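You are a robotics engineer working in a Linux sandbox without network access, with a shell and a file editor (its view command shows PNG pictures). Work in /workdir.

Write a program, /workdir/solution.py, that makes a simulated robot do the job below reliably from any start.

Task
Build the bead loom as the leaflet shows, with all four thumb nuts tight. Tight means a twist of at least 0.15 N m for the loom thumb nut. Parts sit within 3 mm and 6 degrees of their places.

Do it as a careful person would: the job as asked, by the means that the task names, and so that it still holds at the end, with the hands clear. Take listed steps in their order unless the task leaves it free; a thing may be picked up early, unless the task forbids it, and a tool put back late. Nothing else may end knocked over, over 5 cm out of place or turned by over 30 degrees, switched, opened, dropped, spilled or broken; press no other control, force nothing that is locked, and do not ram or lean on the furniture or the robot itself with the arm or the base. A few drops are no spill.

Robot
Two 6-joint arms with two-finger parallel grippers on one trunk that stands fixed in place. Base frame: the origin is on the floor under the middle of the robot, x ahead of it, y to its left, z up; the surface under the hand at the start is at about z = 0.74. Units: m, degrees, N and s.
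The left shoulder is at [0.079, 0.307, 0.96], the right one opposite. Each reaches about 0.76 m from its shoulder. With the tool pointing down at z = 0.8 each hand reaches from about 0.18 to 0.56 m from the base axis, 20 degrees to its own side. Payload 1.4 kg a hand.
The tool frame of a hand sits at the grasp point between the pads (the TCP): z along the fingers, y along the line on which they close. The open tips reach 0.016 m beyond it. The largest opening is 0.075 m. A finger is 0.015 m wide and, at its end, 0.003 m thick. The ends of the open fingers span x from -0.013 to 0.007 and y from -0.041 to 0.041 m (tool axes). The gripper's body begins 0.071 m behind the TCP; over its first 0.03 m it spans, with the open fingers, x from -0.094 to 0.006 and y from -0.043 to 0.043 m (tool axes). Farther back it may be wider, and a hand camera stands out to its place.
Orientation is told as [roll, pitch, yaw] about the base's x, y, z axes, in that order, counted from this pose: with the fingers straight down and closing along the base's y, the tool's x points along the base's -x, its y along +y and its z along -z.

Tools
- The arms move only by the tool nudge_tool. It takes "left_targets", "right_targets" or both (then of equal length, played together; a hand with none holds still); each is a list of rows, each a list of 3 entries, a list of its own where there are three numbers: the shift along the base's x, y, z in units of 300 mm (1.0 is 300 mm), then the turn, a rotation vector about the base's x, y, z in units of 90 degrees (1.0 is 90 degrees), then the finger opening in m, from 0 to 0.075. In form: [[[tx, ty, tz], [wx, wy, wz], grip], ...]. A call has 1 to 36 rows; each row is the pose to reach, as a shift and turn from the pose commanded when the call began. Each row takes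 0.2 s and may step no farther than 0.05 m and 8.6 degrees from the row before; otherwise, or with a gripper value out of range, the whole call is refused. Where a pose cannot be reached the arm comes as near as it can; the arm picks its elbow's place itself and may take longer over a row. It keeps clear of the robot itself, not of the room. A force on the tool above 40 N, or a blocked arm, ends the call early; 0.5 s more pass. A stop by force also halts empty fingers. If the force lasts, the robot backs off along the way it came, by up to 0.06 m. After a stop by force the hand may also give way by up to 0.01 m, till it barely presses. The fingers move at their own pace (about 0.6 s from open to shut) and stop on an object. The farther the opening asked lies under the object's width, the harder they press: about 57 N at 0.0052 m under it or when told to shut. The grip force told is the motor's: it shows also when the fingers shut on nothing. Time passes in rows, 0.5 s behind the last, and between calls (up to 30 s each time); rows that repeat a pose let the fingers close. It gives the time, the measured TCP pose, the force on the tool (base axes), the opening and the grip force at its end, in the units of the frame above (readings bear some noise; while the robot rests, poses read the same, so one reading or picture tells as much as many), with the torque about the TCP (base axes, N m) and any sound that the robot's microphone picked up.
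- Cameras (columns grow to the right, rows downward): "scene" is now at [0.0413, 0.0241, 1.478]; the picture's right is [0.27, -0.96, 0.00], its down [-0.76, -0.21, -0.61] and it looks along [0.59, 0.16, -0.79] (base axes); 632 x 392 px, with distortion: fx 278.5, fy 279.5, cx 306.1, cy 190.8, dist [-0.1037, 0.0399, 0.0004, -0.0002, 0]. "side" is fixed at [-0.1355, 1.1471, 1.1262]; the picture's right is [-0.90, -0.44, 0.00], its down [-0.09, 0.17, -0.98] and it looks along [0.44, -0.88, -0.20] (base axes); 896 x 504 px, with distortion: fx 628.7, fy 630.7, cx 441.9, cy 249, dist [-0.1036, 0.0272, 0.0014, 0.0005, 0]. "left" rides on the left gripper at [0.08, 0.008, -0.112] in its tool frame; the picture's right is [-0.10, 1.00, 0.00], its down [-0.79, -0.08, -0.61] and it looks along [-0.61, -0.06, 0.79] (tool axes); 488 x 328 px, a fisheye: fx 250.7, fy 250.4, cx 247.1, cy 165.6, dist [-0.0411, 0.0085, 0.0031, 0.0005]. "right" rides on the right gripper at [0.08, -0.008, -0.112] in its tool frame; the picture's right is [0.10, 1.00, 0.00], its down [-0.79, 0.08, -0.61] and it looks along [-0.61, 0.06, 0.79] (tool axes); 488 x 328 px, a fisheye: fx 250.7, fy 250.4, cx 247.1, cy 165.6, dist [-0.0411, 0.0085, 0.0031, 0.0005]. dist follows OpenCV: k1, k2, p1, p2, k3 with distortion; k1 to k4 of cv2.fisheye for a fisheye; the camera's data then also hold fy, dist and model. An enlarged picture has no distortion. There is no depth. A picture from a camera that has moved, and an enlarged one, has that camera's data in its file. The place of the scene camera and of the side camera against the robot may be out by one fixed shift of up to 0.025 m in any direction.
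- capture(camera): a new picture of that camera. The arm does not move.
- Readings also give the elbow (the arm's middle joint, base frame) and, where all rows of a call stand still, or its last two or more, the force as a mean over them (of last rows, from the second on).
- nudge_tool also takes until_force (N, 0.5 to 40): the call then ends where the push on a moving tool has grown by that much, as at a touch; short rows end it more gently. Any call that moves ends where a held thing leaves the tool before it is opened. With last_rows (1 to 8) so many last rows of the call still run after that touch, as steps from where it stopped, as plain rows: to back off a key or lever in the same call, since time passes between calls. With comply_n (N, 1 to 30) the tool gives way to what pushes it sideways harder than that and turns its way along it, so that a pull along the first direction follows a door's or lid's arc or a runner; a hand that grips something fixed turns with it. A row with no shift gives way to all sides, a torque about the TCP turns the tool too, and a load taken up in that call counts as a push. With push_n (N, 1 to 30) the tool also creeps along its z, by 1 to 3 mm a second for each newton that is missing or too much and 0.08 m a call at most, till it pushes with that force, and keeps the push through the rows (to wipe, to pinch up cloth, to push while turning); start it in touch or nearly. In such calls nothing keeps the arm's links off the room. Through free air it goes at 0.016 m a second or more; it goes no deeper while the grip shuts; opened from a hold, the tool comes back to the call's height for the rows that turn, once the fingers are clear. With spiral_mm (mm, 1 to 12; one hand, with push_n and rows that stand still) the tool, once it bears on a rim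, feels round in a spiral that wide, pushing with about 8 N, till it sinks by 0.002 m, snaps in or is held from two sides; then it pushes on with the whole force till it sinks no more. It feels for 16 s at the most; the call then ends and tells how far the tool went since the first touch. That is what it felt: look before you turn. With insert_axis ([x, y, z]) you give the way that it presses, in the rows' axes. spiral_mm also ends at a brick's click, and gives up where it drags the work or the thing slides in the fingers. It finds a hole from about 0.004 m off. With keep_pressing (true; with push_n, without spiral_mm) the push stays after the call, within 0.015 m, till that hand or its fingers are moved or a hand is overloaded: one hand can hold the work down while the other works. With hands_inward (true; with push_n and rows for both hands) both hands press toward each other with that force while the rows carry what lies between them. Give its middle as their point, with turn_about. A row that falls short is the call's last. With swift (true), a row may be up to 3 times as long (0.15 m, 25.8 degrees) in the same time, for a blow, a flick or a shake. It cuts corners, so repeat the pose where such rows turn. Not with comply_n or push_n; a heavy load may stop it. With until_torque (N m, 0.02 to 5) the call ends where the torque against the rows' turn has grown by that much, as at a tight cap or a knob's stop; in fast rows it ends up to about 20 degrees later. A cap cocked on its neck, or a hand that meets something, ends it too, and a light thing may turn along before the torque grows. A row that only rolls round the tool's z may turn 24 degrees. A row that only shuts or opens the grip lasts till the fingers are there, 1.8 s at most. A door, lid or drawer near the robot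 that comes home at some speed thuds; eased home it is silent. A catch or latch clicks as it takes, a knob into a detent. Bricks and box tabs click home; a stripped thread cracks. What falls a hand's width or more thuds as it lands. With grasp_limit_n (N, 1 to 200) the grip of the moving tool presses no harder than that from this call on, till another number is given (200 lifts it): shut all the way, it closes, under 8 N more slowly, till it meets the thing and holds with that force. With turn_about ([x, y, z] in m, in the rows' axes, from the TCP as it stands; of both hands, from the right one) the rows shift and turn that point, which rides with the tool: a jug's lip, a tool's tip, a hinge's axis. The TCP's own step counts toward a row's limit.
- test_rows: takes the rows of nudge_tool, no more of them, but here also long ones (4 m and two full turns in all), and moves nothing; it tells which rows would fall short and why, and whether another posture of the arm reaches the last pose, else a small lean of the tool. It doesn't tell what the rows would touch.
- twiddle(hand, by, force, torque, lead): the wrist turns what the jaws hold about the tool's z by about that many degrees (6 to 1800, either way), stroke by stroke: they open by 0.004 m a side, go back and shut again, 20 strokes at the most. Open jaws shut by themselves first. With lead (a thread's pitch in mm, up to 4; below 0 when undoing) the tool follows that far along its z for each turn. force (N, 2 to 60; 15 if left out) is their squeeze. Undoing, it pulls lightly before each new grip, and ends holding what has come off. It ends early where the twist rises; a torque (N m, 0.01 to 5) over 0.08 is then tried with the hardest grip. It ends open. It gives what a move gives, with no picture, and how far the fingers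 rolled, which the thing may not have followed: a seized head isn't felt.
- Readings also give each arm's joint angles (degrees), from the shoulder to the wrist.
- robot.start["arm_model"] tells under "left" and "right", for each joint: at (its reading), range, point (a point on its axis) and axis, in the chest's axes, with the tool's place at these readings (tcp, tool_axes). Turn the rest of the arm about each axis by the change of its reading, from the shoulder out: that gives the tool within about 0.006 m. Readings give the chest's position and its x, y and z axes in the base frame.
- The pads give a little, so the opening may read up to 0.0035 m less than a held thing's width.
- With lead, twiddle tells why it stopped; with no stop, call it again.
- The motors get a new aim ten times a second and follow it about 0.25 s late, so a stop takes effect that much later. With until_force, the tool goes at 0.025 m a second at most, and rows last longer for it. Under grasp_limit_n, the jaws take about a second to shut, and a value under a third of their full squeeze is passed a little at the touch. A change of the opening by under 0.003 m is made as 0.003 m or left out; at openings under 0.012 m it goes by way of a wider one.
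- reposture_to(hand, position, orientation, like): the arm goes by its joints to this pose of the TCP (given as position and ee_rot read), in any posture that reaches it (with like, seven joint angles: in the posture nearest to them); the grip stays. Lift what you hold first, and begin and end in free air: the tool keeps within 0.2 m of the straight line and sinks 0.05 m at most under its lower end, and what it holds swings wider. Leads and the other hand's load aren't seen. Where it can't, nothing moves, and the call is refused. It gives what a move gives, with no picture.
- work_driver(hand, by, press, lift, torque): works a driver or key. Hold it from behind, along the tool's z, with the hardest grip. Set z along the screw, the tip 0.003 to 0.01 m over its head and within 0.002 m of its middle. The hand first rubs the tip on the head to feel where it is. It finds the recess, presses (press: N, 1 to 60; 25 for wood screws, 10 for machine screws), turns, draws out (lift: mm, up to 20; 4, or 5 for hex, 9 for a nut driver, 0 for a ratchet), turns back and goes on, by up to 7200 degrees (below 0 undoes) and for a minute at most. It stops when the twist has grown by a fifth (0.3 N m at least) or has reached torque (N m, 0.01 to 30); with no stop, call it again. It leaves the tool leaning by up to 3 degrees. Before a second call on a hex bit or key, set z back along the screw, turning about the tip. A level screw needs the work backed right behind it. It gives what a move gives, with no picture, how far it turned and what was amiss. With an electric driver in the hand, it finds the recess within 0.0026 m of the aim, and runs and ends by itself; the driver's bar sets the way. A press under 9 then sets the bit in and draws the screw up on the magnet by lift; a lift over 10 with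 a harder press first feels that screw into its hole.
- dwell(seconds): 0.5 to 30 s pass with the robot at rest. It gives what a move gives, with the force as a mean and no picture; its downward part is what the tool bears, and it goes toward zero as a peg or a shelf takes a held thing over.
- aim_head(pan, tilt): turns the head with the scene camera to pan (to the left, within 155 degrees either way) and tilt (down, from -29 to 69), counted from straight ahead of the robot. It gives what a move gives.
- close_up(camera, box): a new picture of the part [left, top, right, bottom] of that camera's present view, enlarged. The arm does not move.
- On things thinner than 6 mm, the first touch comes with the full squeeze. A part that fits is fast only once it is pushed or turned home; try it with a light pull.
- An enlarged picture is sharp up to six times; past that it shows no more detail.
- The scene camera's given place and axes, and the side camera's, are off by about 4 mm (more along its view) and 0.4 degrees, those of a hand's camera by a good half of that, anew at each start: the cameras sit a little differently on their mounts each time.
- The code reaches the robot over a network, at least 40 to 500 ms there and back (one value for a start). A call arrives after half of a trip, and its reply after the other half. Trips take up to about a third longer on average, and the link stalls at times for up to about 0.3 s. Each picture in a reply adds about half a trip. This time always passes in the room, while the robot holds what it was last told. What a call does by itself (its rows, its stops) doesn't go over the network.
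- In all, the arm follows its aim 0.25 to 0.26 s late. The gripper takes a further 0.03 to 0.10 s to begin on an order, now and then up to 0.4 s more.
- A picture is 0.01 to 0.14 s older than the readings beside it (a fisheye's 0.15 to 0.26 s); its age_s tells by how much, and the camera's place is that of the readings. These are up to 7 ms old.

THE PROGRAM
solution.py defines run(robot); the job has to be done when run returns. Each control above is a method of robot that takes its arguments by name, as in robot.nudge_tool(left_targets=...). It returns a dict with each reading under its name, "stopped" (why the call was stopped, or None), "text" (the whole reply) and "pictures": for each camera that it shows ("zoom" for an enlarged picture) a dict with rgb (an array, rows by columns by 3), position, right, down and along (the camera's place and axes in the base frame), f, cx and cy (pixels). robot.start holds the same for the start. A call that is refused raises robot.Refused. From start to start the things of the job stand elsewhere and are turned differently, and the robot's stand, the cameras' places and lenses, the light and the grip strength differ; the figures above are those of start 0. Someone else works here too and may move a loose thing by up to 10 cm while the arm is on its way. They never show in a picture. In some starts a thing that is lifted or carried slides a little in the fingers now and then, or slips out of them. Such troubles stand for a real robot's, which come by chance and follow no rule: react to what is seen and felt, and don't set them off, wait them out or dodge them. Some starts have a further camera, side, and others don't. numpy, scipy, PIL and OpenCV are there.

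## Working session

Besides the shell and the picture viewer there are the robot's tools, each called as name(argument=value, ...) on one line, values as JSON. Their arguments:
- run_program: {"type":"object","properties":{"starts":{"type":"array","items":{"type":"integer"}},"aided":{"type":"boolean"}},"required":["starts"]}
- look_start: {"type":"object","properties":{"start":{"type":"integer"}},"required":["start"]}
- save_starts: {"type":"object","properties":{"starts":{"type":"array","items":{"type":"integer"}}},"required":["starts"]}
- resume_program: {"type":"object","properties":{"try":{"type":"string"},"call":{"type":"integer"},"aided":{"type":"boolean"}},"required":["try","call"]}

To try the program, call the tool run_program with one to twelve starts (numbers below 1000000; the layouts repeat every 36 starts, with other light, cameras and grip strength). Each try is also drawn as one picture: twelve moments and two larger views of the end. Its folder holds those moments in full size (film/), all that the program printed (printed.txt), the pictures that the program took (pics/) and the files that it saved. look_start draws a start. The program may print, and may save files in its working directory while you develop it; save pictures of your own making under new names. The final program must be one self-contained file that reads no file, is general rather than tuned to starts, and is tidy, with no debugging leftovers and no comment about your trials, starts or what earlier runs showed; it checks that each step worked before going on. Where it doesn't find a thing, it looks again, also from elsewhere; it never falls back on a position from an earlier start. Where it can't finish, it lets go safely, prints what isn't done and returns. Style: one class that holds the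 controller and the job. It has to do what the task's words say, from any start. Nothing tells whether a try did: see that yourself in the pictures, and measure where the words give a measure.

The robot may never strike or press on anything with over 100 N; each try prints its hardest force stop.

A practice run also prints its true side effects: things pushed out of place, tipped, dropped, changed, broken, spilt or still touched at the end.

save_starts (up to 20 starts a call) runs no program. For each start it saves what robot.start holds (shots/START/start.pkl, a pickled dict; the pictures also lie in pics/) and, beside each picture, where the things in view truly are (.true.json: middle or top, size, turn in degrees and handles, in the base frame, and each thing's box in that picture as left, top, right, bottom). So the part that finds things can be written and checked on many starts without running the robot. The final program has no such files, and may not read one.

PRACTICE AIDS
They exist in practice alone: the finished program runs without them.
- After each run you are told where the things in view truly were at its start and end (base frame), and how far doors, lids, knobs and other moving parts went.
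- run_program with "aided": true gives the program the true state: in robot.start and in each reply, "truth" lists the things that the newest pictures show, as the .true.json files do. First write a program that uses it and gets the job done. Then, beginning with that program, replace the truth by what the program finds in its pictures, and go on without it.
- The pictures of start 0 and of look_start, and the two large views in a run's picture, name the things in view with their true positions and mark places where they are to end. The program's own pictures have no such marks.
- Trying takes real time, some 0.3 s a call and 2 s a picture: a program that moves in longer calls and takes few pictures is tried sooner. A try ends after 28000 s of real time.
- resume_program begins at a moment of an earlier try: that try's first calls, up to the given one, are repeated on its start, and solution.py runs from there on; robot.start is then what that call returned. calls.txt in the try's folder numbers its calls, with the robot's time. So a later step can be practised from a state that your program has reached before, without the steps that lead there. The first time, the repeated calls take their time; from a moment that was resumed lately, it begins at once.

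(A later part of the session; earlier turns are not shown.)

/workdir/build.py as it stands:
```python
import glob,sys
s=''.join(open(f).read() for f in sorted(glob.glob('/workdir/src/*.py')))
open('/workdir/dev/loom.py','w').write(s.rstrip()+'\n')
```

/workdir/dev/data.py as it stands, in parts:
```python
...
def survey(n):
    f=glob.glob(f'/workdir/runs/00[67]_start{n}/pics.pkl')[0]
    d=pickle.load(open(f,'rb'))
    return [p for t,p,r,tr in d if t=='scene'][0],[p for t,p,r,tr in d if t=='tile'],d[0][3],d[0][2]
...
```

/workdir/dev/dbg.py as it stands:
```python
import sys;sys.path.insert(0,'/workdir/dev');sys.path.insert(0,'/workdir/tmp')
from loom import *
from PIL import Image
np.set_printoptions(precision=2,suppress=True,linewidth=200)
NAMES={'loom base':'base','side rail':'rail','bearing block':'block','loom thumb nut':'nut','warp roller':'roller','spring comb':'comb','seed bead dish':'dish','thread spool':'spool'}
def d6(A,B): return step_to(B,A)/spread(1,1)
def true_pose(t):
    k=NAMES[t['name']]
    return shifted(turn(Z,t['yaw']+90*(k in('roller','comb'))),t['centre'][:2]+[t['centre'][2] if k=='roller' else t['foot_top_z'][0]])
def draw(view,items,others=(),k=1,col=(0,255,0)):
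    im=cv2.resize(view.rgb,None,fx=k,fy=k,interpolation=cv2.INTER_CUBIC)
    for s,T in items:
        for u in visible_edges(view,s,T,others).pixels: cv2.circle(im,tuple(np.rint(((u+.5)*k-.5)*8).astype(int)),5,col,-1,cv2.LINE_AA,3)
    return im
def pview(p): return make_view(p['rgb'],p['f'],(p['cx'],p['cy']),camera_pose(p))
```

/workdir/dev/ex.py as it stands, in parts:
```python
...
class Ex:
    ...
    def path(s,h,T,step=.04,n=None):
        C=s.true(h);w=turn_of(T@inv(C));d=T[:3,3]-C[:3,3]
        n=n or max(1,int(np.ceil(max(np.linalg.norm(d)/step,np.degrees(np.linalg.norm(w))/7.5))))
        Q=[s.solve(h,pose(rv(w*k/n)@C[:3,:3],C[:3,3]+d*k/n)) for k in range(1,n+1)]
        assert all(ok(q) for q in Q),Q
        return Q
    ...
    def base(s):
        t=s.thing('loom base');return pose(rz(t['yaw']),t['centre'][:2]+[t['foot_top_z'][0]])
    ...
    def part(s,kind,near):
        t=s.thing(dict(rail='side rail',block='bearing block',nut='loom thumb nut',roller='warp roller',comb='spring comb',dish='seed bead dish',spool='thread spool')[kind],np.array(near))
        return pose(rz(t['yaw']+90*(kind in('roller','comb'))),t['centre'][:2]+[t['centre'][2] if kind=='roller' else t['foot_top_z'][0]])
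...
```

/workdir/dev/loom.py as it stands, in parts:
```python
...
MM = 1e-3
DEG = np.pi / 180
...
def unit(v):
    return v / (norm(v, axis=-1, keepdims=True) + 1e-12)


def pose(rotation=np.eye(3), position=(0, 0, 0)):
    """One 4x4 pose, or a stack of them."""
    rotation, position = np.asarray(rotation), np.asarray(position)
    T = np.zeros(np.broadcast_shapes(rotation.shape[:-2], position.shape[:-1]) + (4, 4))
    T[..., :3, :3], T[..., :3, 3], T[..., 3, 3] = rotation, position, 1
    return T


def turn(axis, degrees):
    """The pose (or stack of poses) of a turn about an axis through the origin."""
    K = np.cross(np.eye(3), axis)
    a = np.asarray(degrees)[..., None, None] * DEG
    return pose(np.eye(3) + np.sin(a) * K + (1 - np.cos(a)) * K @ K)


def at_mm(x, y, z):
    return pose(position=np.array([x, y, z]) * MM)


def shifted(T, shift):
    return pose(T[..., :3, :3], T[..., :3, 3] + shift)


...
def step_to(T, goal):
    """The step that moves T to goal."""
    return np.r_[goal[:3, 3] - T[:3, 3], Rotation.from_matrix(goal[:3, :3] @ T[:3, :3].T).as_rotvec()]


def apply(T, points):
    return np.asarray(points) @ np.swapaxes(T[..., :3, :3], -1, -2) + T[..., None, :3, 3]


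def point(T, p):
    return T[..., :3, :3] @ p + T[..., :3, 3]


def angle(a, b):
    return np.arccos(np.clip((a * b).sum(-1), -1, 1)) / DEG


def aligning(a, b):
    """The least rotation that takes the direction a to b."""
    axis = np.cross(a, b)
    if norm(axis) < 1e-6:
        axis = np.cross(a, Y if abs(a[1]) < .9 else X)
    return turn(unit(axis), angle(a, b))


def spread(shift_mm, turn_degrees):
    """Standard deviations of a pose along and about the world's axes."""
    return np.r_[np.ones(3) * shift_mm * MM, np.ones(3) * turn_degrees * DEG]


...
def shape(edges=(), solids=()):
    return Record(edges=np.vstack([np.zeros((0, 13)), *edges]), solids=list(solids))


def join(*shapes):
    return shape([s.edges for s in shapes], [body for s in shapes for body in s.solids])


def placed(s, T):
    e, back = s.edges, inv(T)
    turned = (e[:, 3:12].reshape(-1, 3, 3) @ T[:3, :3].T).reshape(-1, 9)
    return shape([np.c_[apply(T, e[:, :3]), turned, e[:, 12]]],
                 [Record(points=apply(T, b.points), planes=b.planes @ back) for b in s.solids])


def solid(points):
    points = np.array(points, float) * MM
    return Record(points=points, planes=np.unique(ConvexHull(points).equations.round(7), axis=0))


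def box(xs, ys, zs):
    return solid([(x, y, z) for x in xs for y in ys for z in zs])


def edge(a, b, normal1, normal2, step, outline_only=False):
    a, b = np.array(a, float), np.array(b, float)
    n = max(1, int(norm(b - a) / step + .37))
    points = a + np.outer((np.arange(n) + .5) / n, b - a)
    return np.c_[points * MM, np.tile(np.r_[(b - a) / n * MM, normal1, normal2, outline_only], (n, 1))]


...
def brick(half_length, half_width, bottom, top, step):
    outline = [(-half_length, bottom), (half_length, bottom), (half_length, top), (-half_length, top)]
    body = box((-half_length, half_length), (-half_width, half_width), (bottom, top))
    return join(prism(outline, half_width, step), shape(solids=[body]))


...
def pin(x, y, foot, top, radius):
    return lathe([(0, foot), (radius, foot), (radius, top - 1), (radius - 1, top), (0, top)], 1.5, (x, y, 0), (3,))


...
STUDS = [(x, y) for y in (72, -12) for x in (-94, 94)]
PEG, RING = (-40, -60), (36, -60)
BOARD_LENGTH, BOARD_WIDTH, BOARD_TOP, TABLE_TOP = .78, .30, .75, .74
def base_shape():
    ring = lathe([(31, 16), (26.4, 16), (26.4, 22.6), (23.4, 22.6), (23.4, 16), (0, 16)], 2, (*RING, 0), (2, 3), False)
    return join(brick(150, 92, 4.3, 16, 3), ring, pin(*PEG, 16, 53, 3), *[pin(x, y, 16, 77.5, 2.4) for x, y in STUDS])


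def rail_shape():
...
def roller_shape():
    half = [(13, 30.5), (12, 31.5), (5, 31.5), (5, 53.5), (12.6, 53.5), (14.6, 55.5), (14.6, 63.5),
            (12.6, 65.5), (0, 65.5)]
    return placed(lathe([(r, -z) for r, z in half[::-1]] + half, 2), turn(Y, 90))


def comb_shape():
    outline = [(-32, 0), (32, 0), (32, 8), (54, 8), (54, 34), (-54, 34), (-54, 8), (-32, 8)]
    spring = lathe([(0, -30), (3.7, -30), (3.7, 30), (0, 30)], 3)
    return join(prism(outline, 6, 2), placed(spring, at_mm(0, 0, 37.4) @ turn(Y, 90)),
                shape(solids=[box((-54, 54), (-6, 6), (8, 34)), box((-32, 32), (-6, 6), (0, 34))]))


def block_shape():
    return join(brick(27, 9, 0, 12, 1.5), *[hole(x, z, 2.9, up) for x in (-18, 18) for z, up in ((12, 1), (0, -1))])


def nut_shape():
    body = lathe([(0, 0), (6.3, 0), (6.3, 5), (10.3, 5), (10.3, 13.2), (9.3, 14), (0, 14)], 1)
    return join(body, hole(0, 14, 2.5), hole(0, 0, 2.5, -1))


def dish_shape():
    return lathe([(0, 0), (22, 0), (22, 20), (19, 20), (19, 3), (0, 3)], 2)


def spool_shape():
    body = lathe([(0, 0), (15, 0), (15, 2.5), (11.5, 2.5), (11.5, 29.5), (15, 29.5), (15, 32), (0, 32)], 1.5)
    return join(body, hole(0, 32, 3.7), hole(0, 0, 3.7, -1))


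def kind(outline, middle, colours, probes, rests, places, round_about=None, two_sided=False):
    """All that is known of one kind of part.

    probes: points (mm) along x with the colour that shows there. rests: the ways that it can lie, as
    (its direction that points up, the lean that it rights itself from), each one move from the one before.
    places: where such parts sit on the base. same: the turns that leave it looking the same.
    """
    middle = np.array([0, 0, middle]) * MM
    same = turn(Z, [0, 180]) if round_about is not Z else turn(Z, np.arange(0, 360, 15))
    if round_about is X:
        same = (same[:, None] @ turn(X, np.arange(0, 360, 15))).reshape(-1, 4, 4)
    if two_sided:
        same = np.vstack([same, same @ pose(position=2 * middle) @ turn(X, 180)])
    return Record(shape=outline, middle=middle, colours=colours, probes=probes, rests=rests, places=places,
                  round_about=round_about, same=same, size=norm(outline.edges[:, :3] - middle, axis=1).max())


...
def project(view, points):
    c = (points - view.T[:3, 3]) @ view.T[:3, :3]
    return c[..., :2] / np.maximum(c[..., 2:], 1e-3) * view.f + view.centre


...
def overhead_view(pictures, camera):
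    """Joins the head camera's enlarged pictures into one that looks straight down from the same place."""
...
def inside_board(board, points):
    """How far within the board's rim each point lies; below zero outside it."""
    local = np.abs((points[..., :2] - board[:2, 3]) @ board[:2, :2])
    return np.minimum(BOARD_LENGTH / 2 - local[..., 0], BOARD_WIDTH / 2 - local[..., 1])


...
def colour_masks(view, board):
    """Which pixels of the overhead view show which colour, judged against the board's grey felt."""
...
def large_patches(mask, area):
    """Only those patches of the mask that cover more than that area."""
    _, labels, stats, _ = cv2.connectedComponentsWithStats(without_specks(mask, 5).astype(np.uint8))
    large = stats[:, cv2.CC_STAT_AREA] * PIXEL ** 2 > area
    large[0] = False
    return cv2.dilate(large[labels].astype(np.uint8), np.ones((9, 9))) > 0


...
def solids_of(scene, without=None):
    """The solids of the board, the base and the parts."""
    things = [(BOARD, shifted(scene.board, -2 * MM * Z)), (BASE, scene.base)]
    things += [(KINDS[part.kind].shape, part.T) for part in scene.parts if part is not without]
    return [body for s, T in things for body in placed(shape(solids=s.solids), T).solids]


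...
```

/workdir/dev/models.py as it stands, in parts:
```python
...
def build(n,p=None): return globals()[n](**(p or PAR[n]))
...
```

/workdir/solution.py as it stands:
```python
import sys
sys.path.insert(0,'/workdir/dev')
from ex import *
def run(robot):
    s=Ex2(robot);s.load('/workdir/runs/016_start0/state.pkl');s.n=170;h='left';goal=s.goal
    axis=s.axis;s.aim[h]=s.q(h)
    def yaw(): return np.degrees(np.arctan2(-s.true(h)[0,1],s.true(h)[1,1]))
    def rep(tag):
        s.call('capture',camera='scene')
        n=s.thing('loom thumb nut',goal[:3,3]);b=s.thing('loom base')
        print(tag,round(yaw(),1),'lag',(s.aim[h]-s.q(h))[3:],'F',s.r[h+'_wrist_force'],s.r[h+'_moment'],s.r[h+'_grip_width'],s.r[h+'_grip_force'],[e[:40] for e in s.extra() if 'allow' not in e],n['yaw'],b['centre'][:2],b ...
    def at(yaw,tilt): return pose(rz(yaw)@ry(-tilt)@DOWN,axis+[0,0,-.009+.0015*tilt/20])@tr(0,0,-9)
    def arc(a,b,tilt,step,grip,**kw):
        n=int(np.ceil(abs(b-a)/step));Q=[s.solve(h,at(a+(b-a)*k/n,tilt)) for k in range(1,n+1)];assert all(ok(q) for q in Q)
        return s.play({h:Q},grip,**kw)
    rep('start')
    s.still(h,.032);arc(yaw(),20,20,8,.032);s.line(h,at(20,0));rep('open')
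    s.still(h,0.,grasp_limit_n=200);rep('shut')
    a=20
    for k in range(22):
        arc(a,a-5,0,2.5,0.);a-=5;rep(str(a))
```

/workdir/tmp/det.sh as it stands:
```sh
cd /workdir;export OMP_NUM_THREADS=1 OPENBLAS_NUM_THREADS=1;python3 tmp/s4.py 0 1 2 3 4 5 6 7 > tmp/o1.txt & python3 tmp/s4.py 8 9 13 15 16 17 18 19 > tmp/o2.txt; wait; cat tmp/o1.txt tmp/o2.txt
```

```bash
cd /workdir
python3 - <<'E'
s=open('src/b_parts.py').read()
a=s.index("def kind(")
s=s[:a]+'''def finger_points():
    """Points on the finger that lies toward the tool's +y, counted from its inner face."""
    points = []
    for z in (16.5, 13, 9, 4, -2, -9, -16, -23, -30, -38, -46, -55):
        back = np.interp(z, (-55, -30, 16.5), (-94, -39, -9))
        thickness = np.interp(z, (-55, -40, -12, 16.5), (25, 19, 7.2, 3))
        points += [(x, y, z) for x in np.linspace(back, 6, int((6 - back) / 9) + 2) for y in (0, thickness)]
    return np.array(points) * MM


def body_points():
    """Points on the gripper's body, its camera and the wrist."""
    palm = [(x, y, -69) for x in np.linspace(-96, 8, 10) for y in np.linspace(-45, 45, 8)]
    wrist = [(x, y, z) for x in (-96, -44, 8) for y in (-45, 0, 45) for z in (-100, -135, -170, -210)]
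    camera = [(x, y, z) for x in (35, 50, 65, 80, 96) for y in (-22, -7, 7, 22) for z in (-97, -112, -128)]
    return np.array(palm + wrist + camera) * MM


FINGER, BODY = finger_points(), body_points()
FINGERTIP = np.array([-1.5, 0, 16.5]) * MM


def hand_points(opening):
    """Points on the whole hand in the tool's frame, for one opening or a list of them."""
    finger = FINGER + np.asarray(opening)[..., None, None] / 2 * Y
    return np.concatenate([finger, finger * [1, -1, 1], np.broadcast_to(BODY, finger.shape[:-2] + BODY.shape)], -2)


def hand_solids(opening):
    """What the hand hides from a camera, with a margin."""
    outline = [(-11, 18.5, 5), (8.5, 18.5, 5), (8.5, -62, 30), (-66, -62, 30)]
    fingers = [solid([(x, side * (opening / 2 / MM + y), z) for x, z, outer in outline for y in (-1.2, outer)])
               for side in (-1, 1)]
    return shape(solids=fingers + [box((-100, 12), (-60, 60), (-130, -62))])


def finger_edges(opening):
    """The edges of the fingers that the hand's own camera sees."""
    corners = np.array([(-38.8, 0, -30), (-8.9, 0, 16.1), (4.4, 0, 17), (6.1, 2.2, 16.2), (6.1, 7.2, -12),
                        (6.2, 18.85, -40)]) + Y * (opening / 2 / MM + .4)
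    return shape([edge(a * flip, b * flip, X, -Z, .6) for flip in ([1, 1, 1], [1, -1, 1])
                  for a, b in zip(corners, corners[1:])])


def grip(axis, width, xs, z, depth, cost=0., room=7):
    """Ways to close the fingers along axis on the points (x, 0, z), their tips up to depth beyond them."""
    return [(axis, width * MM, np.array([x, 0, z]) * MM, depth * MM, cost + abs(x) / 60, room * MM) for x in xs]


def grasps_of(outline, grips):
    """All tool poses in the part's frame for these grips that keep the hand clear of the part."""
    rows = []
    for axis, width, centre, depth, cost, room in grips:
        attitudes = turn(axis, np.arange(0, 360, 5)) @ aligning(Y, axis)
        for shallower, extra in ((0, 0), (2, .15), (4, .5), (5.5, 1.3)):
            tools = shifted(attitudes, centre) @ pose(position=Z * (depth - shallower * MM) - FINGERTIP)
            points = apply(tools, np.vstack([hand_points(width + 1.5 * MM), hand_points(width + 2 * room)]))
            clear = np.ones(len(tools), bool)
            for body in outline.solids:
                near = ((points > body.points.min(0)) & (points < body.points.max(0))).all(-1)
                within = (points[near] @ body.planes[:, :3].T + body.planes[:, 3] < 0).all(-1)
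                clear[np.nonzero(near)[0][within]] = False
            rows += [(T, width, room, cost + extra) for T in tools[clear]]
    tools, widths, rooms, costs = (np.array(column) for column in zip(*rows))
    return Record(tools=tools, widths=widths, rooms=rooms, costs=costs)


def kind(outline, middle, colours, probes, rests, grips, places, entry, round_about=None, two_sided=False):
    """All that is known of one kind of part.

    middle: the height of its middle. probes: places along x and the colour that shows there.
    rests: the ways that it can lie, each one move from the one before, as the direction of the part
    that points up and the lean from which it rights itself. places: where such parts sit on the base;
    entry: how far above that it begins to engage. same: the turns that leave it looking the same.
    """
    middle = Z * middle * MM
    same = turn(Z, np.arange(0, 360, 15 if round_about is Z else 180))
    if round_about is X:
        same = (same[:, None] @ turn(X, np.arange(0, 360, 15))).reshape(-1, 4, 4)
    if two_sided:
        same = np.vstack([same, same @ pose(position=2 * middle) @ turn(X, 180)])
    return Record(shape=outline, middle=middle, colours=colours, probes=probes, rests=rests, places=places,
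                  grasps=grasps_of(outline, grips), entry=entry * MM, round_about=round_about, same=same,
                  size=norm(outline.edges[:, :3] - middle, axis=1).max())


def across(x, z):
    return [at_mm(side * x, 30, z) @ turn(Z, 90) for side in (-1, 1)]


BOARD = join(brick(390, 150, -10, -2, 6), brick(387, 147, -2, 0, 6))
LEAFLET = placed(brick(212, 1.5, 0, 300, 6), turn(X, -30))
BASE = base_shape()
STUD = kind(pin(0, 0, 16, 77.5, 2.4), 50, [], [], [], grip(Y, 4.8, [0], 50, 10, room=12), [], 0, round_about=Z)

# In the order of the leaflet's steps.
KINDS = dict(
    rail=kind(rail_shape(), 18, ["brown"], [(x, "brown") for x in range(-130, 131, 20)], [(Z, 10), (Y, 20)],
              grip(Y, 18, (0, -15, 15, -30, 30), 24, 10) + grip(Y, 18, (-75, 75), 24, 12, 5)
              + grip(X, 47.8, (-82.5, 82.5), 28, 5, 6, room=3),
              [at_mm(0, y, 16) for y in (72, -12)], 61.5),
    roller=kind(roller_shape(), 0, ["pink", "wood"], [(-60, "pink"), (0, "wood"), (60, "pink")], [(Z, 5)],
                grip(Y, 26, (0, -18, 18), 0, 10) + grip(Y, 29.2, (-59.5, 59.5), 0, 10, 1.5),
                across(112, 39), 19, round_about=X),
    comb=kind(comb_shape(), 20, ["wood"], [(x, "wood") for x in range(-48, 49, 12)], [(Z, 0), (X, 0), (Y, 20)],
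              grip(Y, 12, (0, -18, 18), 24, 9) + grip(Y, 12, (-42, 42), 22, 9, 1) + grip(Z, 26, (-45, 45), 21, 4, 1),
              across(52, 28), 24),
    block=kind(block_shape(), 6, ["white"], [(x, "white") for x in (-24, -8, 0, 8, 24)], [(Z, 25), (Y, 10), (X, 0)],
               grip(Y, 18, (0, -8, 8, -17, 17), 6, 4) + grip(X, 54, [0], 6, 4, .4) + grip(Z, 12, (0, -17, 17), 6, 6),
               [at_mm(x, y, 52) for y in (72, -12) for x in (-112, 112)], 25.5, two_sided=True),
    nut=kind(nut_shape(), 8, ["brass"], [(0, "brass")], [(Z, 18), (X, 12), (-Z, 20)], grip(Y, 20.6, [0], 9.5, 6),
             [at_mm(x, y, 64) for x, y in STUDS], 13.5, round_about=Z),
    dish=kind(dish_shape(), 10, ["teal"], [(0, "teal")], [(Z, 25), (X, 5), (-Z, 25)], grip(Y, 44, [0], 12, 4),
              [at_mm(*RING, 16)], 7, round_about=Z),
    spool=kind(spool_shape(), 16, ["white", "purple"], [(0, "purple")], [(Z, 20), (X, 20)], grip(Y, 30, [0], 16, 12),
               [at_mm(*PEG, 16)], 37, round_about=Z, two_sided=True))


def closest_same(k, goal, T):
    """Of the poses that look like goal, the one whose attitude is closest to that of T."""
    options = goal @ k.same
    goal = options[(options[:, :3, :3] * T[:3, :3]).sum((1, 2)).argmax()]
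    if k.round_about is not None:
        goal = goal @ turn(k.round_about, step_to(goal, T)[3:] @ goal[:3, :3] @ k.round_about / DEG)
    return goal


def rest_of(k, T):
    """The number of the rest that the pose is nearest to."""
    return int(np.argmax([((T @ k.same)[:, 2, :3] @ up).max() for up, _ in k.rests]))


'''
open('src/b_parts.py','w').write(s)
E
cat > src/e_plan.py <<'E'
# ----------------------------------------------------------------------------------------- arms
# Joint angles: shoulder yaw, shoulder pitch, elbow, wrist pitch, wrist swing, roll. An arm is a
# record with its side, its calibration (error), and a local correction from the last look (drift).

DOWN = np.diag([-1., 1, -1, 1])
UPPER_ARM, FOREARM, WRIST, TOOL = .264, np.array([.245, 0, .06]), .0741, np.array([.044, 0, .1662])
JOINT_LIMITS = np.array([[-100, 100], [-80, 110], [38, 165], [-84, 84], [-84, 84], [-113, 113]])
JOINT_FRICTION = np.array([.16, .33, .3, .25, .22, .22])


def shoulder(side):
    return np.array([.06, .3 * side, .96])


def forward(side, q):
    yaw, pitch, elbow, wrist, swing, roll = np.moveaxis(q, -1, 0)
    T = pose(position=shoulder(side)) @ turn(Z, yaw) @ at_mm(20, 0, 0) @ turn(Y, pitch) @ pose(position=Z * UPPER_ARM)
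    T = T @ turn(Y, elbow - 90) @ pose(position=FOREARM) @ turn(Y, wrist - 90) @ pose(position=-Z * WRIST)
    return T @ turn(X, swing) @ turn(Z, roll) @ DOWN @ pose(position=TOOL)


def inverse(side, T):
    """The joint angles for tool poses; the elbow comes out straight where a pose is too far."""
    w = point(T, -TOOL) - shoulder(side)
    yaw = np.arctan2(w[..., 1], w[..., 0])
    M = turn(Z, -yaw / DEG) @ T @ DOWN
    lean = np.arctan2(M[..., 0, 2], M[..., 2, 2])
    out, up = np.hypot(w[..., 0], w[..., 1]) - .02 + WRIST * np.sin(lean), w[..., 2] + WRIST * np.cos(lean)
    lower = norm(FOREARM)
    bend = np.arccos(np.clip((out ** 2 + up ** 2 - UPPER_ARM ** 2 - lower ** 2) / (2 * UPPER_ARM * lower), -1, 1))
    pitch = np.arctan2(out, up) - np.arctan2(lower * np.sin(bend), UPPER_ARM + lower * np.cos(bend))
    elbow = bend + np.arctan2(FOREARM[2], FOREARM[0])
    swing, roll = -np.arcsin(np.clip(M[..., 1, 2], -1, 1)), np.arctan2(M[..., 1, 0], M[..., 1, 1])
    return np.stack([yaw, pitch, elbow, lean + np.pi - pitch - elbow, swing, roll], -1) / DEG


def calibrated(side, q, error):
    return shifted(forward(side, q + error[:6]), error[6:9] * MM)


def tool_at(arm, q):
    """Where the tool truly is at these readings."""
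    return arm.drift @ calibrated(arm.side, q, arm.error)


def joints_for(arm, T):
    """The readings at which the tool truly is at T."""
    q = inverse(arm.side, shifted(inv(arm.drift) @ T, -arm.error[6:9] * MM))
    return q - arm.error[:6]


def strain(q):
    """A cost that grows toward the joints' limits and is infinite beyond them."""
    margin = np.minimum(q - JOINT_LIMITS[:, 0], JOINT_LIMITS[:, 1] - q)
    return np.where(margin.min(-1) < 0, np.inf, (np.clip(1 - margin / 18, 0, 1) ** 2).sum(-1))


def calibrate(arm):
    """Fits the joints' offsets and the arm's place to all its sightings."""
    q, seen, roots = (np.array(column) for column in zip(*arm.sightings))
    usual = np.array([1.2, 1.2, 1.2, 4, 4, 4, 15, 15, 10])

    def misfit(error):
        T = calibrated(arm.side, q, error)
        turns = Rotation.from_matrix(seen[:, :3, :3] @ np.swapaxes(T[:, :3, :3], 1, 2)).as_rotvec()
        steps = np.c_[seen[:, :3, 3] - T[:, :3, 3], turns]
        return np.r_[error / usual, (roots @ steps[..., None]).ravel()]

    arm.error = least_squares(misfit, arm.error, loss="soft_l1", x_scale=usual).x


def sighting(q, T, information):
    """A look's verdict on the tool's pose, weighted by what it showed and by what the model leaves out."""
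    values, vectors = np.linalg.eigh(information * np.outer(spread(1, .3), spread(1, .3)))
    values = np.maximum(values, 0)
    return q, T, np.sqrt(values / (1 + values))[:, None] * vectors.T / spread(1, .3)


# ------------------------------------------------------------------------------------- planning

CELL = .002
GRID = np.stack(np.meshgrid(np.arange(.1, 1, CELL), np.arange(-.8, .8, CELL), [BOARD_TOP], indexing="ij"), -1)[:, :, 0]
MARGINS = ((1, np.inf), (2, 1.5), (3, .5), (5, .2))  # cells to keep around obstacles, and the cost of not doing so
DETOUR = 3.


def cells_of(points):
    index = np.rint((points[..., :2] - GRID[0, 0, :2]) / CELL).astype(int)
    return np.clip(index[..., 0], 0, GRID.shape[0] - 1), np.clip(index[..., 1], 0, GRID.shape[1] - 1)


def paint(heights, solids):
    """Raises the height map to the tops of the solids."""
    for body in solids:
        rows, columns = cells_of(np.array([body.points.min(0), body.points.max(0)]))
        window = np.s_[rows[0]:rows[1] + 1, columns[0]:columns[1] + 1]
        slope = np.where(np.abs(body.planes[:, 2]) < 1e-6, 1e-6, body.planes[:, 2])
        z = -(GRID[window][..., :2] @ body.planes[:, :2].T + body.planes[:, 3]) / slope
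        top, bottom = z[..., slope > 0].min(-1), z[..., slope < 0].max(-1)
        heights[window] = np.maximum(heights[window], np.where(top >= bottom, top, 0))


def obstacles(scene, without=None):
    """The height of all that stands on the table, plain and with each of the margins around it."""
    heights = np.where(scene.cloth, TABLE_TOP + .04, TABLE_TOP).astype(np.float32)
    heights[inside_board(scene.board, GRID) > -MM] = BOARD_TOP
    heights[GRID[..., 1] < scene.board[1, 3] - BOARD_LENGTH / 2 - .17] = 2
    paint(heights, solids_of(scene, without)[len(BOARD.solids):])
    if scene.leaflet is not None:
        paint(heights, placed(shape(solids=[solid([(x, y, z) for x in (-212, 212) for y, z in
                                                   ((0, 0), (150, 260), (250, 0))])]), scene.leaflet).solids)
    discs = [cv2.getStructuringElement(cv2.MORPH_ELLIPSE, (2 * cells + 1,) * 2) for cells, _ in MARGINS]
    return Record(heights=heights, widened=[cv2.dilate(heights, disc) for disc in discs])


def crowding(around, points):
    """The cost of each set of points for being near obstacles."""
    cells, z = cells_of(points), points[..., 2] - .8 * MM
    cost = np.zeros(points.shape[:-2])
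    for heights, (_, penalty) in zip(around.widened, MARGINS):
        cost += np.where((z < heights[cells]).any(-1), penalty, 0)
    return cost


def way_out(tools, rise):
    """From grasps: up between the neighbours, then back along the fingers."""
    closing = tools[..., :3, 1]
    raised = shifted(tools, rise * unit(Z - closing * closing[..., 2:]))
    return [tools, raised, shifted(raised, -.035 * tools[..., :3, 2])]


def pose_costs(arm, way):
    """The cost of tool poses for their slant and for the strain on the arm along their way."""
    slant, askew = angle(way[0][:, :3, 2], -Z), np.abs(90 - angle(way[0][:, :3, 1], Z))
    cost = np.where((slant < 66) & (askew < 42), .6 * (slant / 45) ** 2 + .3 * (askew / 30) ** 2, np.inf)
    i = np.flatnonzero(np.isfinite(cost))
    cost[i] += np.max([strain(joints_for(arm, tools[i])) for tools in way], axis=0, initial=0)
    return cost


def way_crowding(around, way, openings):
    return np.max([crowding(around, apply(tools, hand_points(openings))) for tools in way], axis=0)


def best_grasps(arm, k, T, around, way_from, rooms, among=None):
    """For each of the kind's grasps, the best of the part's same-looking poses to use it on.

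    rooms lists how far the fingers stand open, as shares of the grasp's usual room, with a cost for each.
    """
    g = k.grasps
    among = np.arange(len(g.tools)) if among is None else among
    poses = T @ k.same
    way = way_from((poses[:, None] @ g.tools[among]).reshape(-1, 4, 4))
    reach = pose_costs(arm, way).reshape(len(poses), len(among))
    best = Record(costs=np.full(len(g.tools), np.inf), poses=np.zeros_like(g.tools), openings=g.widths.copy())
    for turns in np.argsort(reach, axis=0):
        for share, extra in rooms:
            least = reach[turns, np.arange(len(among))] + extra
            j = np.flatnonzero(least < best.costs[among])
            if len(j):
                i, openings = among[j], np.minimum(g.widths[among[j]] + 2 * share * g.rooms[among[j]], .075)
                costs = least[j] + way_crowding(around, [tools[turns[j] * len(among) + j] for tools in way[:2]], openings)
                better = costs < best.costs[i]
                i = i[better]
                best.costs[i], best.poses[i], best.openings[i] = costs[better], poses[turns[j][better]], openings[better]
    return best


def rise_for(scene, k, T):
    """How far a part has to go straight up to come free."""
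    points = apply(inv(scene.base) @ T, k.shape.edges[::5, :3])
    on_loom = (np.abs(points[:, :2].mean(0)) < [.15, .092]).all()
    return max(.02, .083 - points[:, 2].min()) if on_loom else .02


def pick_options(arm, scene, k, T, around, among=None):
    rise = rise_for(scene, k, T)
    return best_grasps(arm, k, T, around, lambda tools: way_out(tools, rise), ((1, 0), (.55, .5)), among)


def place_options(arm, scene, k, place, around):
    lift = scene.base[:3, 2] * (k.entry + .006)
    return best_grasps(arm, k, scene.base @ k.places[place], around, lambda tools: [tools, shifted(tools, lift)], ((.6, 0),))


def set_down_attitudes(k, rest, i):
    """Poses in which grasp i can leave the part in that rest at height zero, each with a cost."""
    up, tolerance = rest
    G, seen = k.grasps.tools[i], set()
    for u in k.same[:, :3, :3] @ up:
        key = tuple(np.round(u @ G[:3, :3], 2))
        if abs(key[1]) < .1 and key[2] < -.1 and key not in seen:
            seen.add(key)
            for lean in {0, tolerance * np.sign(key[0]) / 2, tolerance * np.sign(key[0])}:
                T = aligning(u, Z) @ turn(G[:3, 1], lean)
                T = shifted(T, -point(T, k.middle) * [1, 1, 0] - Z * apply(T, k.shape.edges[:, :3])[:, 2].min())
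                if apply(T @ G, hand_points(k.grasps.widths[i]))[:, 2].min() > 1.2 * MM:
                    yield T, abs(lean) / 20 + .6 * (angle((T @ G)[:3, 2], -Z) / 45) ** 2


def free_room(scene, around, keep_clear):
    """How far each cell is from anything but bare board, or anything but bare table beside the board."""
    local = np.abs(apply(inv(scene.board), GRID.reshape(-1, 3))).reshape(GRID.shape)
    beside = scene.table & (local[..., 0] < BOARD_LENGTH / 2 + .11) & (local[..., 1] < BOARD_WIDTH / 2 + .02)
    levels = (np.abs(around.heights - BOARD_TOP) < 1e-4, beside & (around.heights < TABLE_TOP + 1e-4))
    return sum(cv2.distanceTransform((level & ~keep_clear).astype(np.uint8), cv2.DIST_L2, 3) for level in levels) * CELL


def set_downs(arm, k, picks, rest, around, room, most):
    """The best few moves that leave the part in that rest on a free spot, unlike each other."""
    g = k.grasps
    ways = sorted(((picks.costs[i] + g.costs[i] + cost, i, T) for i in np.flatnonzero(np.isfinite(picks.costs))
                   for T, cost in set_down_attitudes(k, rest, i)), key=lambda way: way[0])[:6]
    spots = np.dstack([GRID[..., :2], around.heights])[::10, ::10][room[::10, ::10] > .016]
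    out = norm((spots - shoulder(arm.side))[:, :2], axis=1)
    spots, out = spots[(out > .25) & (out < .56)], out[(out > .25) & (out < .56)]
    yaws, options = turn(Z, np.arange(0, 360, 15)), []
    for cost, i, T in ways:
        goals = shifted((yaws @ T)[:, None], spots).reshape(-1, 4, 4)
        outline = k.shape.edges[::max(1, len(k.shape.edges) // 40), :3]
        free = room[cells_of(apply(goals, outline))].min(1)
        costs = cost + np.tile(((out - .39) / .15) ** 2, len(yaws)) + np.clip(1 - free / .035, 0, 1) * 1.5
        costs, goals = costs[free > .007], goals[free > .007]
        way = way_out(goals @ g.tools[i], .02)
        costs += pose_costs(arm, way) - .6 * (angle((T @ g.tools[i])[:3, 2], -Z) / 45) ** 2
        j = np.argsort(costs)[:300]
        costs = costs[j] + way_crowding(around, [way[0][j]], g.widths[i] + 2 * g.rooms[i])
        options += [(c, i, goal) for c, goal in zip(costs, goals[j]) if np.isfinite(c)]
    moves = []
    for cost, i, goal in sorted(options, key=lambda option: option[0]):
        if all(norm(step_to(goal @ g.tools[i], other.goal @ g.tools[other.grasp]) / spread(90, 40)) > 1 for other in moves):
            moves.append(Record(arm=arm, grasp=i, start=picks.poses[i], opening=picks.openings[i], goal=goal,
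                                place=None, cost=cost))
        if len(moves) == most:
            break
    return moves


def plan_move(arms, scene, part, places, keep_clear, detours=3):
    """The next move that takes the part toward one of the places: there, or to a spot on the way."""
    k, around = KINDS[part.kind], obstacles(scene, part)
    seats = {(arm.name, place): place_options(arm, scene, k, place, around) for arm in arms for place in places}
    room = free_room(scene, around, keep_clear)

    def search(T, left, may_stay):
        moves = [Record(cost=np.inf)]
        picks = {arm.name: pick_options(arm, scene, k, T, around) for arm in arms}
        for arm in arms:
            pick = picks[arm.name]
            for place in places:
                seat = seats[arm.name, place]
                costs = pick.costs + seat.costs + k.grasps.costs
                i = costs.argmin()
                moves.append(Record(arm=arm, grasp=i, start=pick.poses[i], opening=pick.openings[i],
                                    goal=seat.poses[i], place=place, cost=costs[i]))
        now = rest_of(k, T)
        for rest in range(now + may_stay):
            if left and min(move.cost for move in moves) > (DETOUR + 1.5) * (rest + 1) + 1:
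                ways = [move for arm in arms for move in set_downs(arm, k, picks[arm.name], k.rests[rest], around, room, 3)]
                for move in sorted(ways, key=lambda way: way.cost)[:4 if rest == 0 else 2]:
                    move.cost += DETOUR + search(move.goal, left - 1, rest == 0 and rest < now).cost
                    moves.append(move)
        return min(moves, key=lambda move: move.cost)

    return search(part.T, detours, True)


E
python3 build.py
cat > tmp/p1.py <<'E'
import sys,time;sys.path.insert(0,'dev')
t0=time.time()
from dbg import *;from data import *
print('import',round(time.time()-t0,1))
import pickle
def load(n):
    S=pickle.load(open(f'tmp/scene{n}.pkl','rb'));W=S.W
    S.board=W@S.board;S.base=W@S.base;S.leaflet=W@S.leaflet
    for p in S.parts: p.T=W@p.T
    sc,tiles,tr,r=survey(n);v=overhead_view(tiles,W@S.camera);M=colour_masks(v,S.board)
    u=project(v,GRID).astype(np.float32)
    S.cloth=cv2.remap(large_patches(M['brass'],.002).astype(np.uint8),u,None,cv2.INTER_NEAREST)>0
    S.table=cv2.remap(M['table'].astype(np.uint8),u,None,cv2.INTER_NEAREST)>0
    return S
arms=[Record(name=n,side=s,error=np.zeros(9),drift=np.eye(4)) for n,s in (('left',1),('right',-1))]
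def desc(m,k):
    T=m.start@k.grasps.tools[m.grasp];return f"{m.arm.name[0]}{m.cost:.1f}/t{angle(T[:3,2],-Z):.0f}"
if __name__=='__main__':
  for n in map(int,sys.argv[1:]):
    S=load(n);t0=time.time();out=[]
    rev=S.base[0,1]<0;y0=S.board[1,3]*.6
    S.base=shifted(turn(Z,90 if rev else -90),[.503 if rev else .443,y0,.75])
    for p in S.parts:
        if p.kind in('spool','dish','nut') and (np.abs(point(inv(S.base),p.T[:3,3])[:2])<[.18,.12]).all(): p.T=shifted(p.T,[.58-p.T[0,3],.12*np.sign(p.T[1,3]-y0)+y0-p.T[1,3],0]);p.T[0,3]+=.04*rev
    for name,k in KINDS.items():
        free=list(range(len(k.places)))
        for step in range(12):
            ps=[p for p in S.parts if p.kind==name and p.place is None]
            if not ps: break
            pl=free[:1] if name=='rail' and not rev else free[-1:] if name=='rail' else free
            ms=[(plan_move(arms,S,p,pl,np.zeros(GRID.shape[:2],bool),0),p) for p in ps]
            if min(m.cost for m,p in ms)>5.5: ms=[(plan_move(arms,S,p,pl,np.zeros(GRID.shape[:2],bool)),p) for p in ps]
            m,p=min(ms,key=lambda a:a[0].cost)
            if not np.isfinite(m.cost): out.append(f'FAIL {name} {[(p.T[:3,3].round(3),round(angle(p.T[:3,2],Z))) for p in ps]}');break
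            if m.cost>3.5 or m.place is None: out.append(name+' '+desc(m,k)+(f'->rest{rest_of(k,m.goal)}' if m.place is None else ''))
            p.T=m.goal;p.place=m.place
            if m.place is not None: free.remove(m.place)
            else:
                u=k.same[:,:3,:3]@k.rests[rest_of(k,m.goal)][0];u=u[(u@m.goal[2,:3]).argmax()];z=apply(m.goal,k.shape.edges[:,:3])[:,2].min()
                T=pose(aligning(m.goal[:3,:3]@u,Z)[:3,:3]@m.goal[:3,:3],m.goal[:3,3]);p.T=shifted(T,Z*(z-apply(T,k.shape.edges[:,:3])[:,2].min()))
    print(n,f'{time.time()-t0:.0f}s','; '.join(out),flush=True)
E
cat > tmp/pl.sh <<'E'
cd /workdir;export OMP_NUM_THREADS=1 OPENBLAS_NUM_THREADS=1;python3 tmp/p1.py 0 1 2 3 4 5 6 7 > tmp/o1.txt 2>&1 & python3 tmp/p1.py 8 9 13 15 16 17 18 19 > tmp/o2.txt 2>&1; wait; cat tmp/o1.txt tmp/o2.txt
E
bash tmp/pl.sh
```

```text
import 2.4
0 15s 
1 13s 
2 16s comb l10.9/t25->rest1; comb l4.4/t55->rest0
3 12s 
4 15s 
5 13s roller l4.0/t53; FAIL nut [(array([0.48, 0.51, 0.75]), 180)]
6 12s FAIL nut [(array([0.58, 0.14, 0.75]), 0)]
7 13s 
import 2.5
8 13s FAIL block [(array([0.73, 0.22, 0.74]), 0), (array([0.65, 0.38, 0.75]), 90)]; FAIL nut [(array([0.58, 0.11, 0.74]), 0)]
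9 14s FAIL block [(array([0.6 , 0.43, 0.74]), 32)]; FAIL nut [(array([0.58, 0.14, 0.75]), 0)]
13 13s 
15 14s roller l3.5/t50
16 13s block r8.3/t46->rest0
17 15s roller r4.7/t15
18 13s 
19 16s block r11.4/t21->rest1; block r6.4/t50->rest0
```

```bash
cd /workdir; python3 - <<'E'
s=open('src/b_parts.py').read()
a=s.index("    camera = [(x, y, z) for x in (35");b=s.index("FINGER, BODY =")
s=s[:a]+'''    rod = [(x, y, -112) for x in (25, 40, 55) for y in (-12, 0, 12)]
    camera = [(80 + .79 * up - .61 * ahead, y, .61 * up + .79 * ahead - 112)
              for up in (-14, 0, 14) for ahead in (-22, -10, 2, 13) for y in (-22, -11, 0, 11, 22)]
    return np.array(palm + wrist + rod + camera) * MM


'''+s[b:]
open('src/b_parts.py','w').write(s)
s=open('src/e_plan.py').read()
s=s.replace('''def pick_options(arm, scene, k, T, around, among=None):
    rise = rise_for(scene, k, T)
    return best_grasps(arm, k, T, around, lambda tools: way_out(tools, rise), ((1, 0), (.55, .5)), among)
''','''def pick_options(arm, scene, k, T, around, among=None):
    rise = rise_for(scene, k, T)
    return best_grasps(arm, k, T, around, lambda tools: way_out(tools, rise), ((1, 0), (.55, .5)), among)


def rough_picks(arm, scene, k, T, around, picks):
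    """Adds grasps that meet a small part askew, so that it has to turn into line as the fingers close."""
    middle, across_part = point(T, k.middle), np.flatnonzero(k.grasps.widths < .03)
    for yaw in (0, -15, 15, -30, 30) if k.round_about is not Z else (0,):
        for roll in (0, -15, 15, -30, 30):
            nudge = turn(Z, yaw) @ turn(T[:3, 0] if k.round_about is not Z else unit(np.cross(T[:3, 2] + MM, Z)), roll)
            turned = shifted(nudge @ shifted(T, -middle), middle)
            other = best_grasps(arm, k, turned, around, lambda tools: way_out(tools, .02), ((1.2, 0), (.85, .5)),
                                across_part if abs(yaw) > 20 or roll else None)
            costs = other.costs + 1 + (yaw / 20) ** 2 + (roll / 18) ** 2
            better = costs < picks.costs
            picks.costs[better], picks.poses[better] = costs[better], other.poses[better]
            picks.openings[better] = other.openings[better]
''')
s=s.replace('''        now = rest_of(k, T)
''','''        now = rest_of(k, T)
        if left == detours > 0 and k.size < .03 and min(pick.costs.min() for pick in picks.values()) > 3:
            for arm in arms:
                rough_picks(arm, scene, k, T, around, picks[arm.name])
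''')
s=s.replace("[38, 165]","[33, 165]")
open('src/e_plan.py','w').write(s)
E
python3 build.py
cat > tmp/p2.py <<'E'
import sys;sys.path.insert(0,'tmp')
from p1 import *
n,name,x,y=int(sys.argv[1]),sys.argv[2],float(sys.argv[3]),float(sys.argv[4])
S=load(n);rev=S.base[0,1]<0;y0=S.board[1,3]*.6
S.base=shifted(turn(Z,90 if rev else -90),[.503 if rev else .443,y0,.75])
order=list(KINDS);S.parts=[p for p in S.parts if order.index(p.kind)>=order.index(name)]
p=min([p for p in S.parts if p.kind==name],key=lambda p:norm(p.T[:2,3]-[x,y]));k=KINDS[name];A=obstacles(S,p);arm=arms[int(y<0)];g=k.grasps
print(p.T,rest_of(k,p.T));pk=pick_options(arm,S,k,p.T,A)
def show():
    i=np.flatnonzero(np.isfinite(pk.costs));print(len(i),[(round(pk.costs[j],1),round(g.widths[j]*1000),round(angle((pk.poses[j]@g.tools[j])[:3,2],-Z)*np.sign(-(pk.poses[j]@g.tools[j])[2,0]))) for j in i[np.argsort(pk.costs[i])][::max(1,len(i)//14)]])
show();rough_picks(arm,S,k,p.T,A,pk);show();room=free_room(S,A,np.zeros(GRID.shape[:2],bool))
for r,rest in enumerate(k.rests):
    print('rest',r,sum(1 for i in np.flatnonzero(np.isfinite(pk.costs)) for _ in set_down_attitudes(k,rest,i)),[(round(m.cost,1),m.goal[:3,3].round(2)) for m in set_downs(arm,k,pk,rest,A,room,3)])
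E
export OMP_NUM_THREADS=1 OPENBLAS_NUM_THREADS=1; for a in "5 nut .48 .51" "8 block .73 .22" "8 block .65 .38" "9 block .6 .43"; do python3 tmp/p2.py $a | sed 's/np.float64//g'; done
```

```text
import 2.1
[[ 1.    0.    0.    0.48]
 [ 0.   -1.    0.    0.5 ]
 [ 0.   -0.   -1.    0.75]
 [ 0.    0.    0.    1.  ]] 2
16 [((0.0), 21, 0), ((0.0), 21, 0), ((0.0), 21, -5), ((0.0), 21, -5), ((0.0), 21, 5), ((0.0), 21, 5), ((0.0), 21, 10), ((0.0), 21, -10), ((0.0), 21, -10), ((0.0), 21, 10), ((0.1), 21, -15), ((0.1), 21, 15), ((0.1), 21, -20), ((0.1), 21, 20), ((0.2), 21, 25), ((0.2), 21, -25)]
32 [((0.0), 21, 0), ((0.0), 21, -5), ((0.0), 21, 5), ((0.0), 21, -10), ((0.0), 21, -10), ((0.1), 21, 15), ((0.1), 21, -20), ((0.2), 21, 25), ((1.7), 21, -4), ((1.9), 21, 10), ((2.0), 21, 15), ((3.8), 21, 5), ((3.8), 21, -8), ((4.0), 21, 5), ((4.0), 21, 10), ((4.1), 21, 20)]
rest 0 0 []
rest 1 1 [((5.9), array([0.46, 0.31, 0.76])), ((5.9), array([0.46, 0.35, 0.76])), ((5.9), array([0.46, 0.39, 0.76]))]
rest 2 44 [((0.5), array([0.46, 0.3 , 0.76])), ((0.5), array([0.46, 0.3 , 0.76])), ((0.5), array([0.46, 0.3 , 0.76]))]
import 2.1
[[ 0.12 -0.99  0.    0.73]
 [ 0.99  0.12  0.    0.22]
 [-0.    0.    1.    0.74]
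 [ 0.    0.    0.    1.  ]] 0
0 []
0 []
rest 0 0 []
rest 1 0 []
rest 2 0 []
import 2.2
[[-1.   -0.   -0.07  0.65]
 [-0.07 -0.    1.    0.38]
 [-0.    1.    0.    0.75]
 [ 0.    0.    0.    1.  ]] 1
0 []
38 [((4.7), 12, 30), ((4.7), 12, 30), ((4.8), 12, 35), ((4.8), 12, 35), ((4.9), 12, 40), ((4.9), 12, 40), ((5.1), 12, 45), ((5.1), 12, 45), ((5.1), 12, 45), ((5.2), 12, 50), ((5.2), 12, 50), ((5.5), 12, 33), ((5.6), 12, 25), ((5.8), 12, 29), ((6.3), 12, 35), ((6.3), 12, 35), ((6.4), 12, 40), ((6.6), 12, 45), ((6.9), 12, 25)]
rest 0 0 []
rest 1 104 [((5.8), array([0.45, 0.3 , 0.76])), ((5.8), array([0.47, 0.3 , 0.76])), ((5.8), array([0.46, 0.41, 0.75]))]
rest 2 18 [((6.1), array([0.45, 0.42, 0.77])), ((6.1), array([0.43, 0.42, 0.77])), ((6.1), array([0.47, 0.3 , 0.78]))]
import 2.0
[[-1.    0.02  0.    0.6 ]
 [-0.02 -0.84  0.54  0.43]
 [ 0.01  0.54  0.84  0.75]
 [ 0.    0.    0.    1.  ]] 0
0 []
130 [((2.1), 18, 30), ((2.1), 18, 30), ((2.1), 18, 34), ((2.2), 18, 38), ((2.4), 18, 26), ((2.6), 18, 26), ((2.6), 18, 34), ((2.6), 18, 34), ((2.8), 18, 42), ((2.9), 18, 47), ((4.2), 18, 26), ((4.5), 18, 20), ((4.7), 18, 22), ((7.6), 18, 34), ((9.4), 18, 49)]
rest 0 330 [((2.8), array([0.44, 0.36, 0.75])), ((2.8), array([0.44, 0.24, 0.75])), ((2.8), array([0.44, 0.36, 0.75]))]
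rest 1 0 []
rest 2 26 [((4.7), array([0.44, 0.39, 0.78])), ((4.7), array([0.4 , 0.48, 0.77])), ((4.7), array([0.4 , 0.49, 0.77]))]
```

```bash
cd /workdir; cat >> tmp/p2.py <<'E'
if len(sys.argv)>5:
    tools=((p.T@k.same)[:,None]@g.tools).reshape(-1,4,4);q=joints_for(arm,tools);sl=angle(tools[:,:3,2],-Z);W=np.tile(g.widths,len(k.same))
    for i in np.flatnonzero((q[:,2]>20)&(sl<62)&(np.abs(q[:,5])<100)&(np.abs(tools[:,2,1])<.3))[:30]:
        P=apply(tools[i],hand_points(W[i]+.01));gap=P[:,2]-A.widened[0][cells_of(P)];j=gap.argmin()
        print(round(sl[i]),q[i].round(),round(W[i]*1000),round(gap[j]*1000,1),(hand_points(W[i]+.01)[j]*1000).round(),'fing',round(gap[:2*len(FINGER)].min()*1000,1))
E
export OMP_NUM_THREADS=1 OPENBLAS_NUM_THREADS=1; python3 tmp/p2.py 8 block .73 .22 v | tail -n +11 | head -16;python3 -c "
import pickle;d=pickle.load(open('shots/0/start.pkl','rb'));print(d['arm_model']['left']['range'])"
```

```text
60 [ -6.  71.  66. -17.  -0.  -0.] 54 -28.3 [ 104.   22. -121.] fing -3.1
55 [-6. 72. 59. -6. -0. -0.] 54 -13.5 [ 104.   22. -121.] fing -5.1
50 [-6. 75. 49.  6. -0. -0.] 54 -4.1 [  6. -37.   4.] fing -4.1
45 [-6. 81. 33. 21. -0. -0.] 54 -3.2 [  6. -37.   4.] fing -3.2
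60 [ -6.  70.  67. -17.  -0.  -0.] 54 -27.3 [ 104.   22. -121.] fing -5.1
55 [-6. 71. 60. -6. -0. -0.] 54 -12.3 [ 104.   22. -121.] fing -4.0
50 [-6. 74. 50.  6. -0. -0.] 54 -2.9 [  6. -32.   4.] fing -2.9
45 [-6. 80. 34. 21. -0. -0.] 54 -1.7 [  6. -32.   4.] fing -1.7
60 [ -6.  69.  68. -17.  -0.  -0.] 54 -26.3 [ 104.   22. -121.] fing -4.1
55 [-6. 71. 61. -6. -0. -0.] 54 -11.2 [ 104.   22. -121.] fing -2.8
50 [-6. 73. 51.  5. -0. -0.] 54 -1.6 [  6. -32.   4.] fing -1.6
45 [-6. 79. 36. 20. -0. -0.] 54 -0.3 [  6. -32.   4.] fing -0.3
60 [ -6.  69.  69. -18.  -0.  -0.] 54 -25.5 [ 104.   22. -121.] fing -5.9
55 [-6. 70. 62. -7. -0. -0.] 54 -10.3 [ 104.   22. -121.] fing -4.8
50 [-6. 73. 52.  5. -0. -0.] 54 -3.8 [  6. -36.   9.] fing -3.8
45 [-6. 79. 37. 19. -0. -0.] 54 -2.8 [  6. -36.   9.] fing -2.8
[[-148.0, 173.0], [-88.0, 118.0], [0.0, 0.0], [2.0, 175.0], [-88.0, 88.0], [2.0, 178.0], [-118.0, 118.0]]
```

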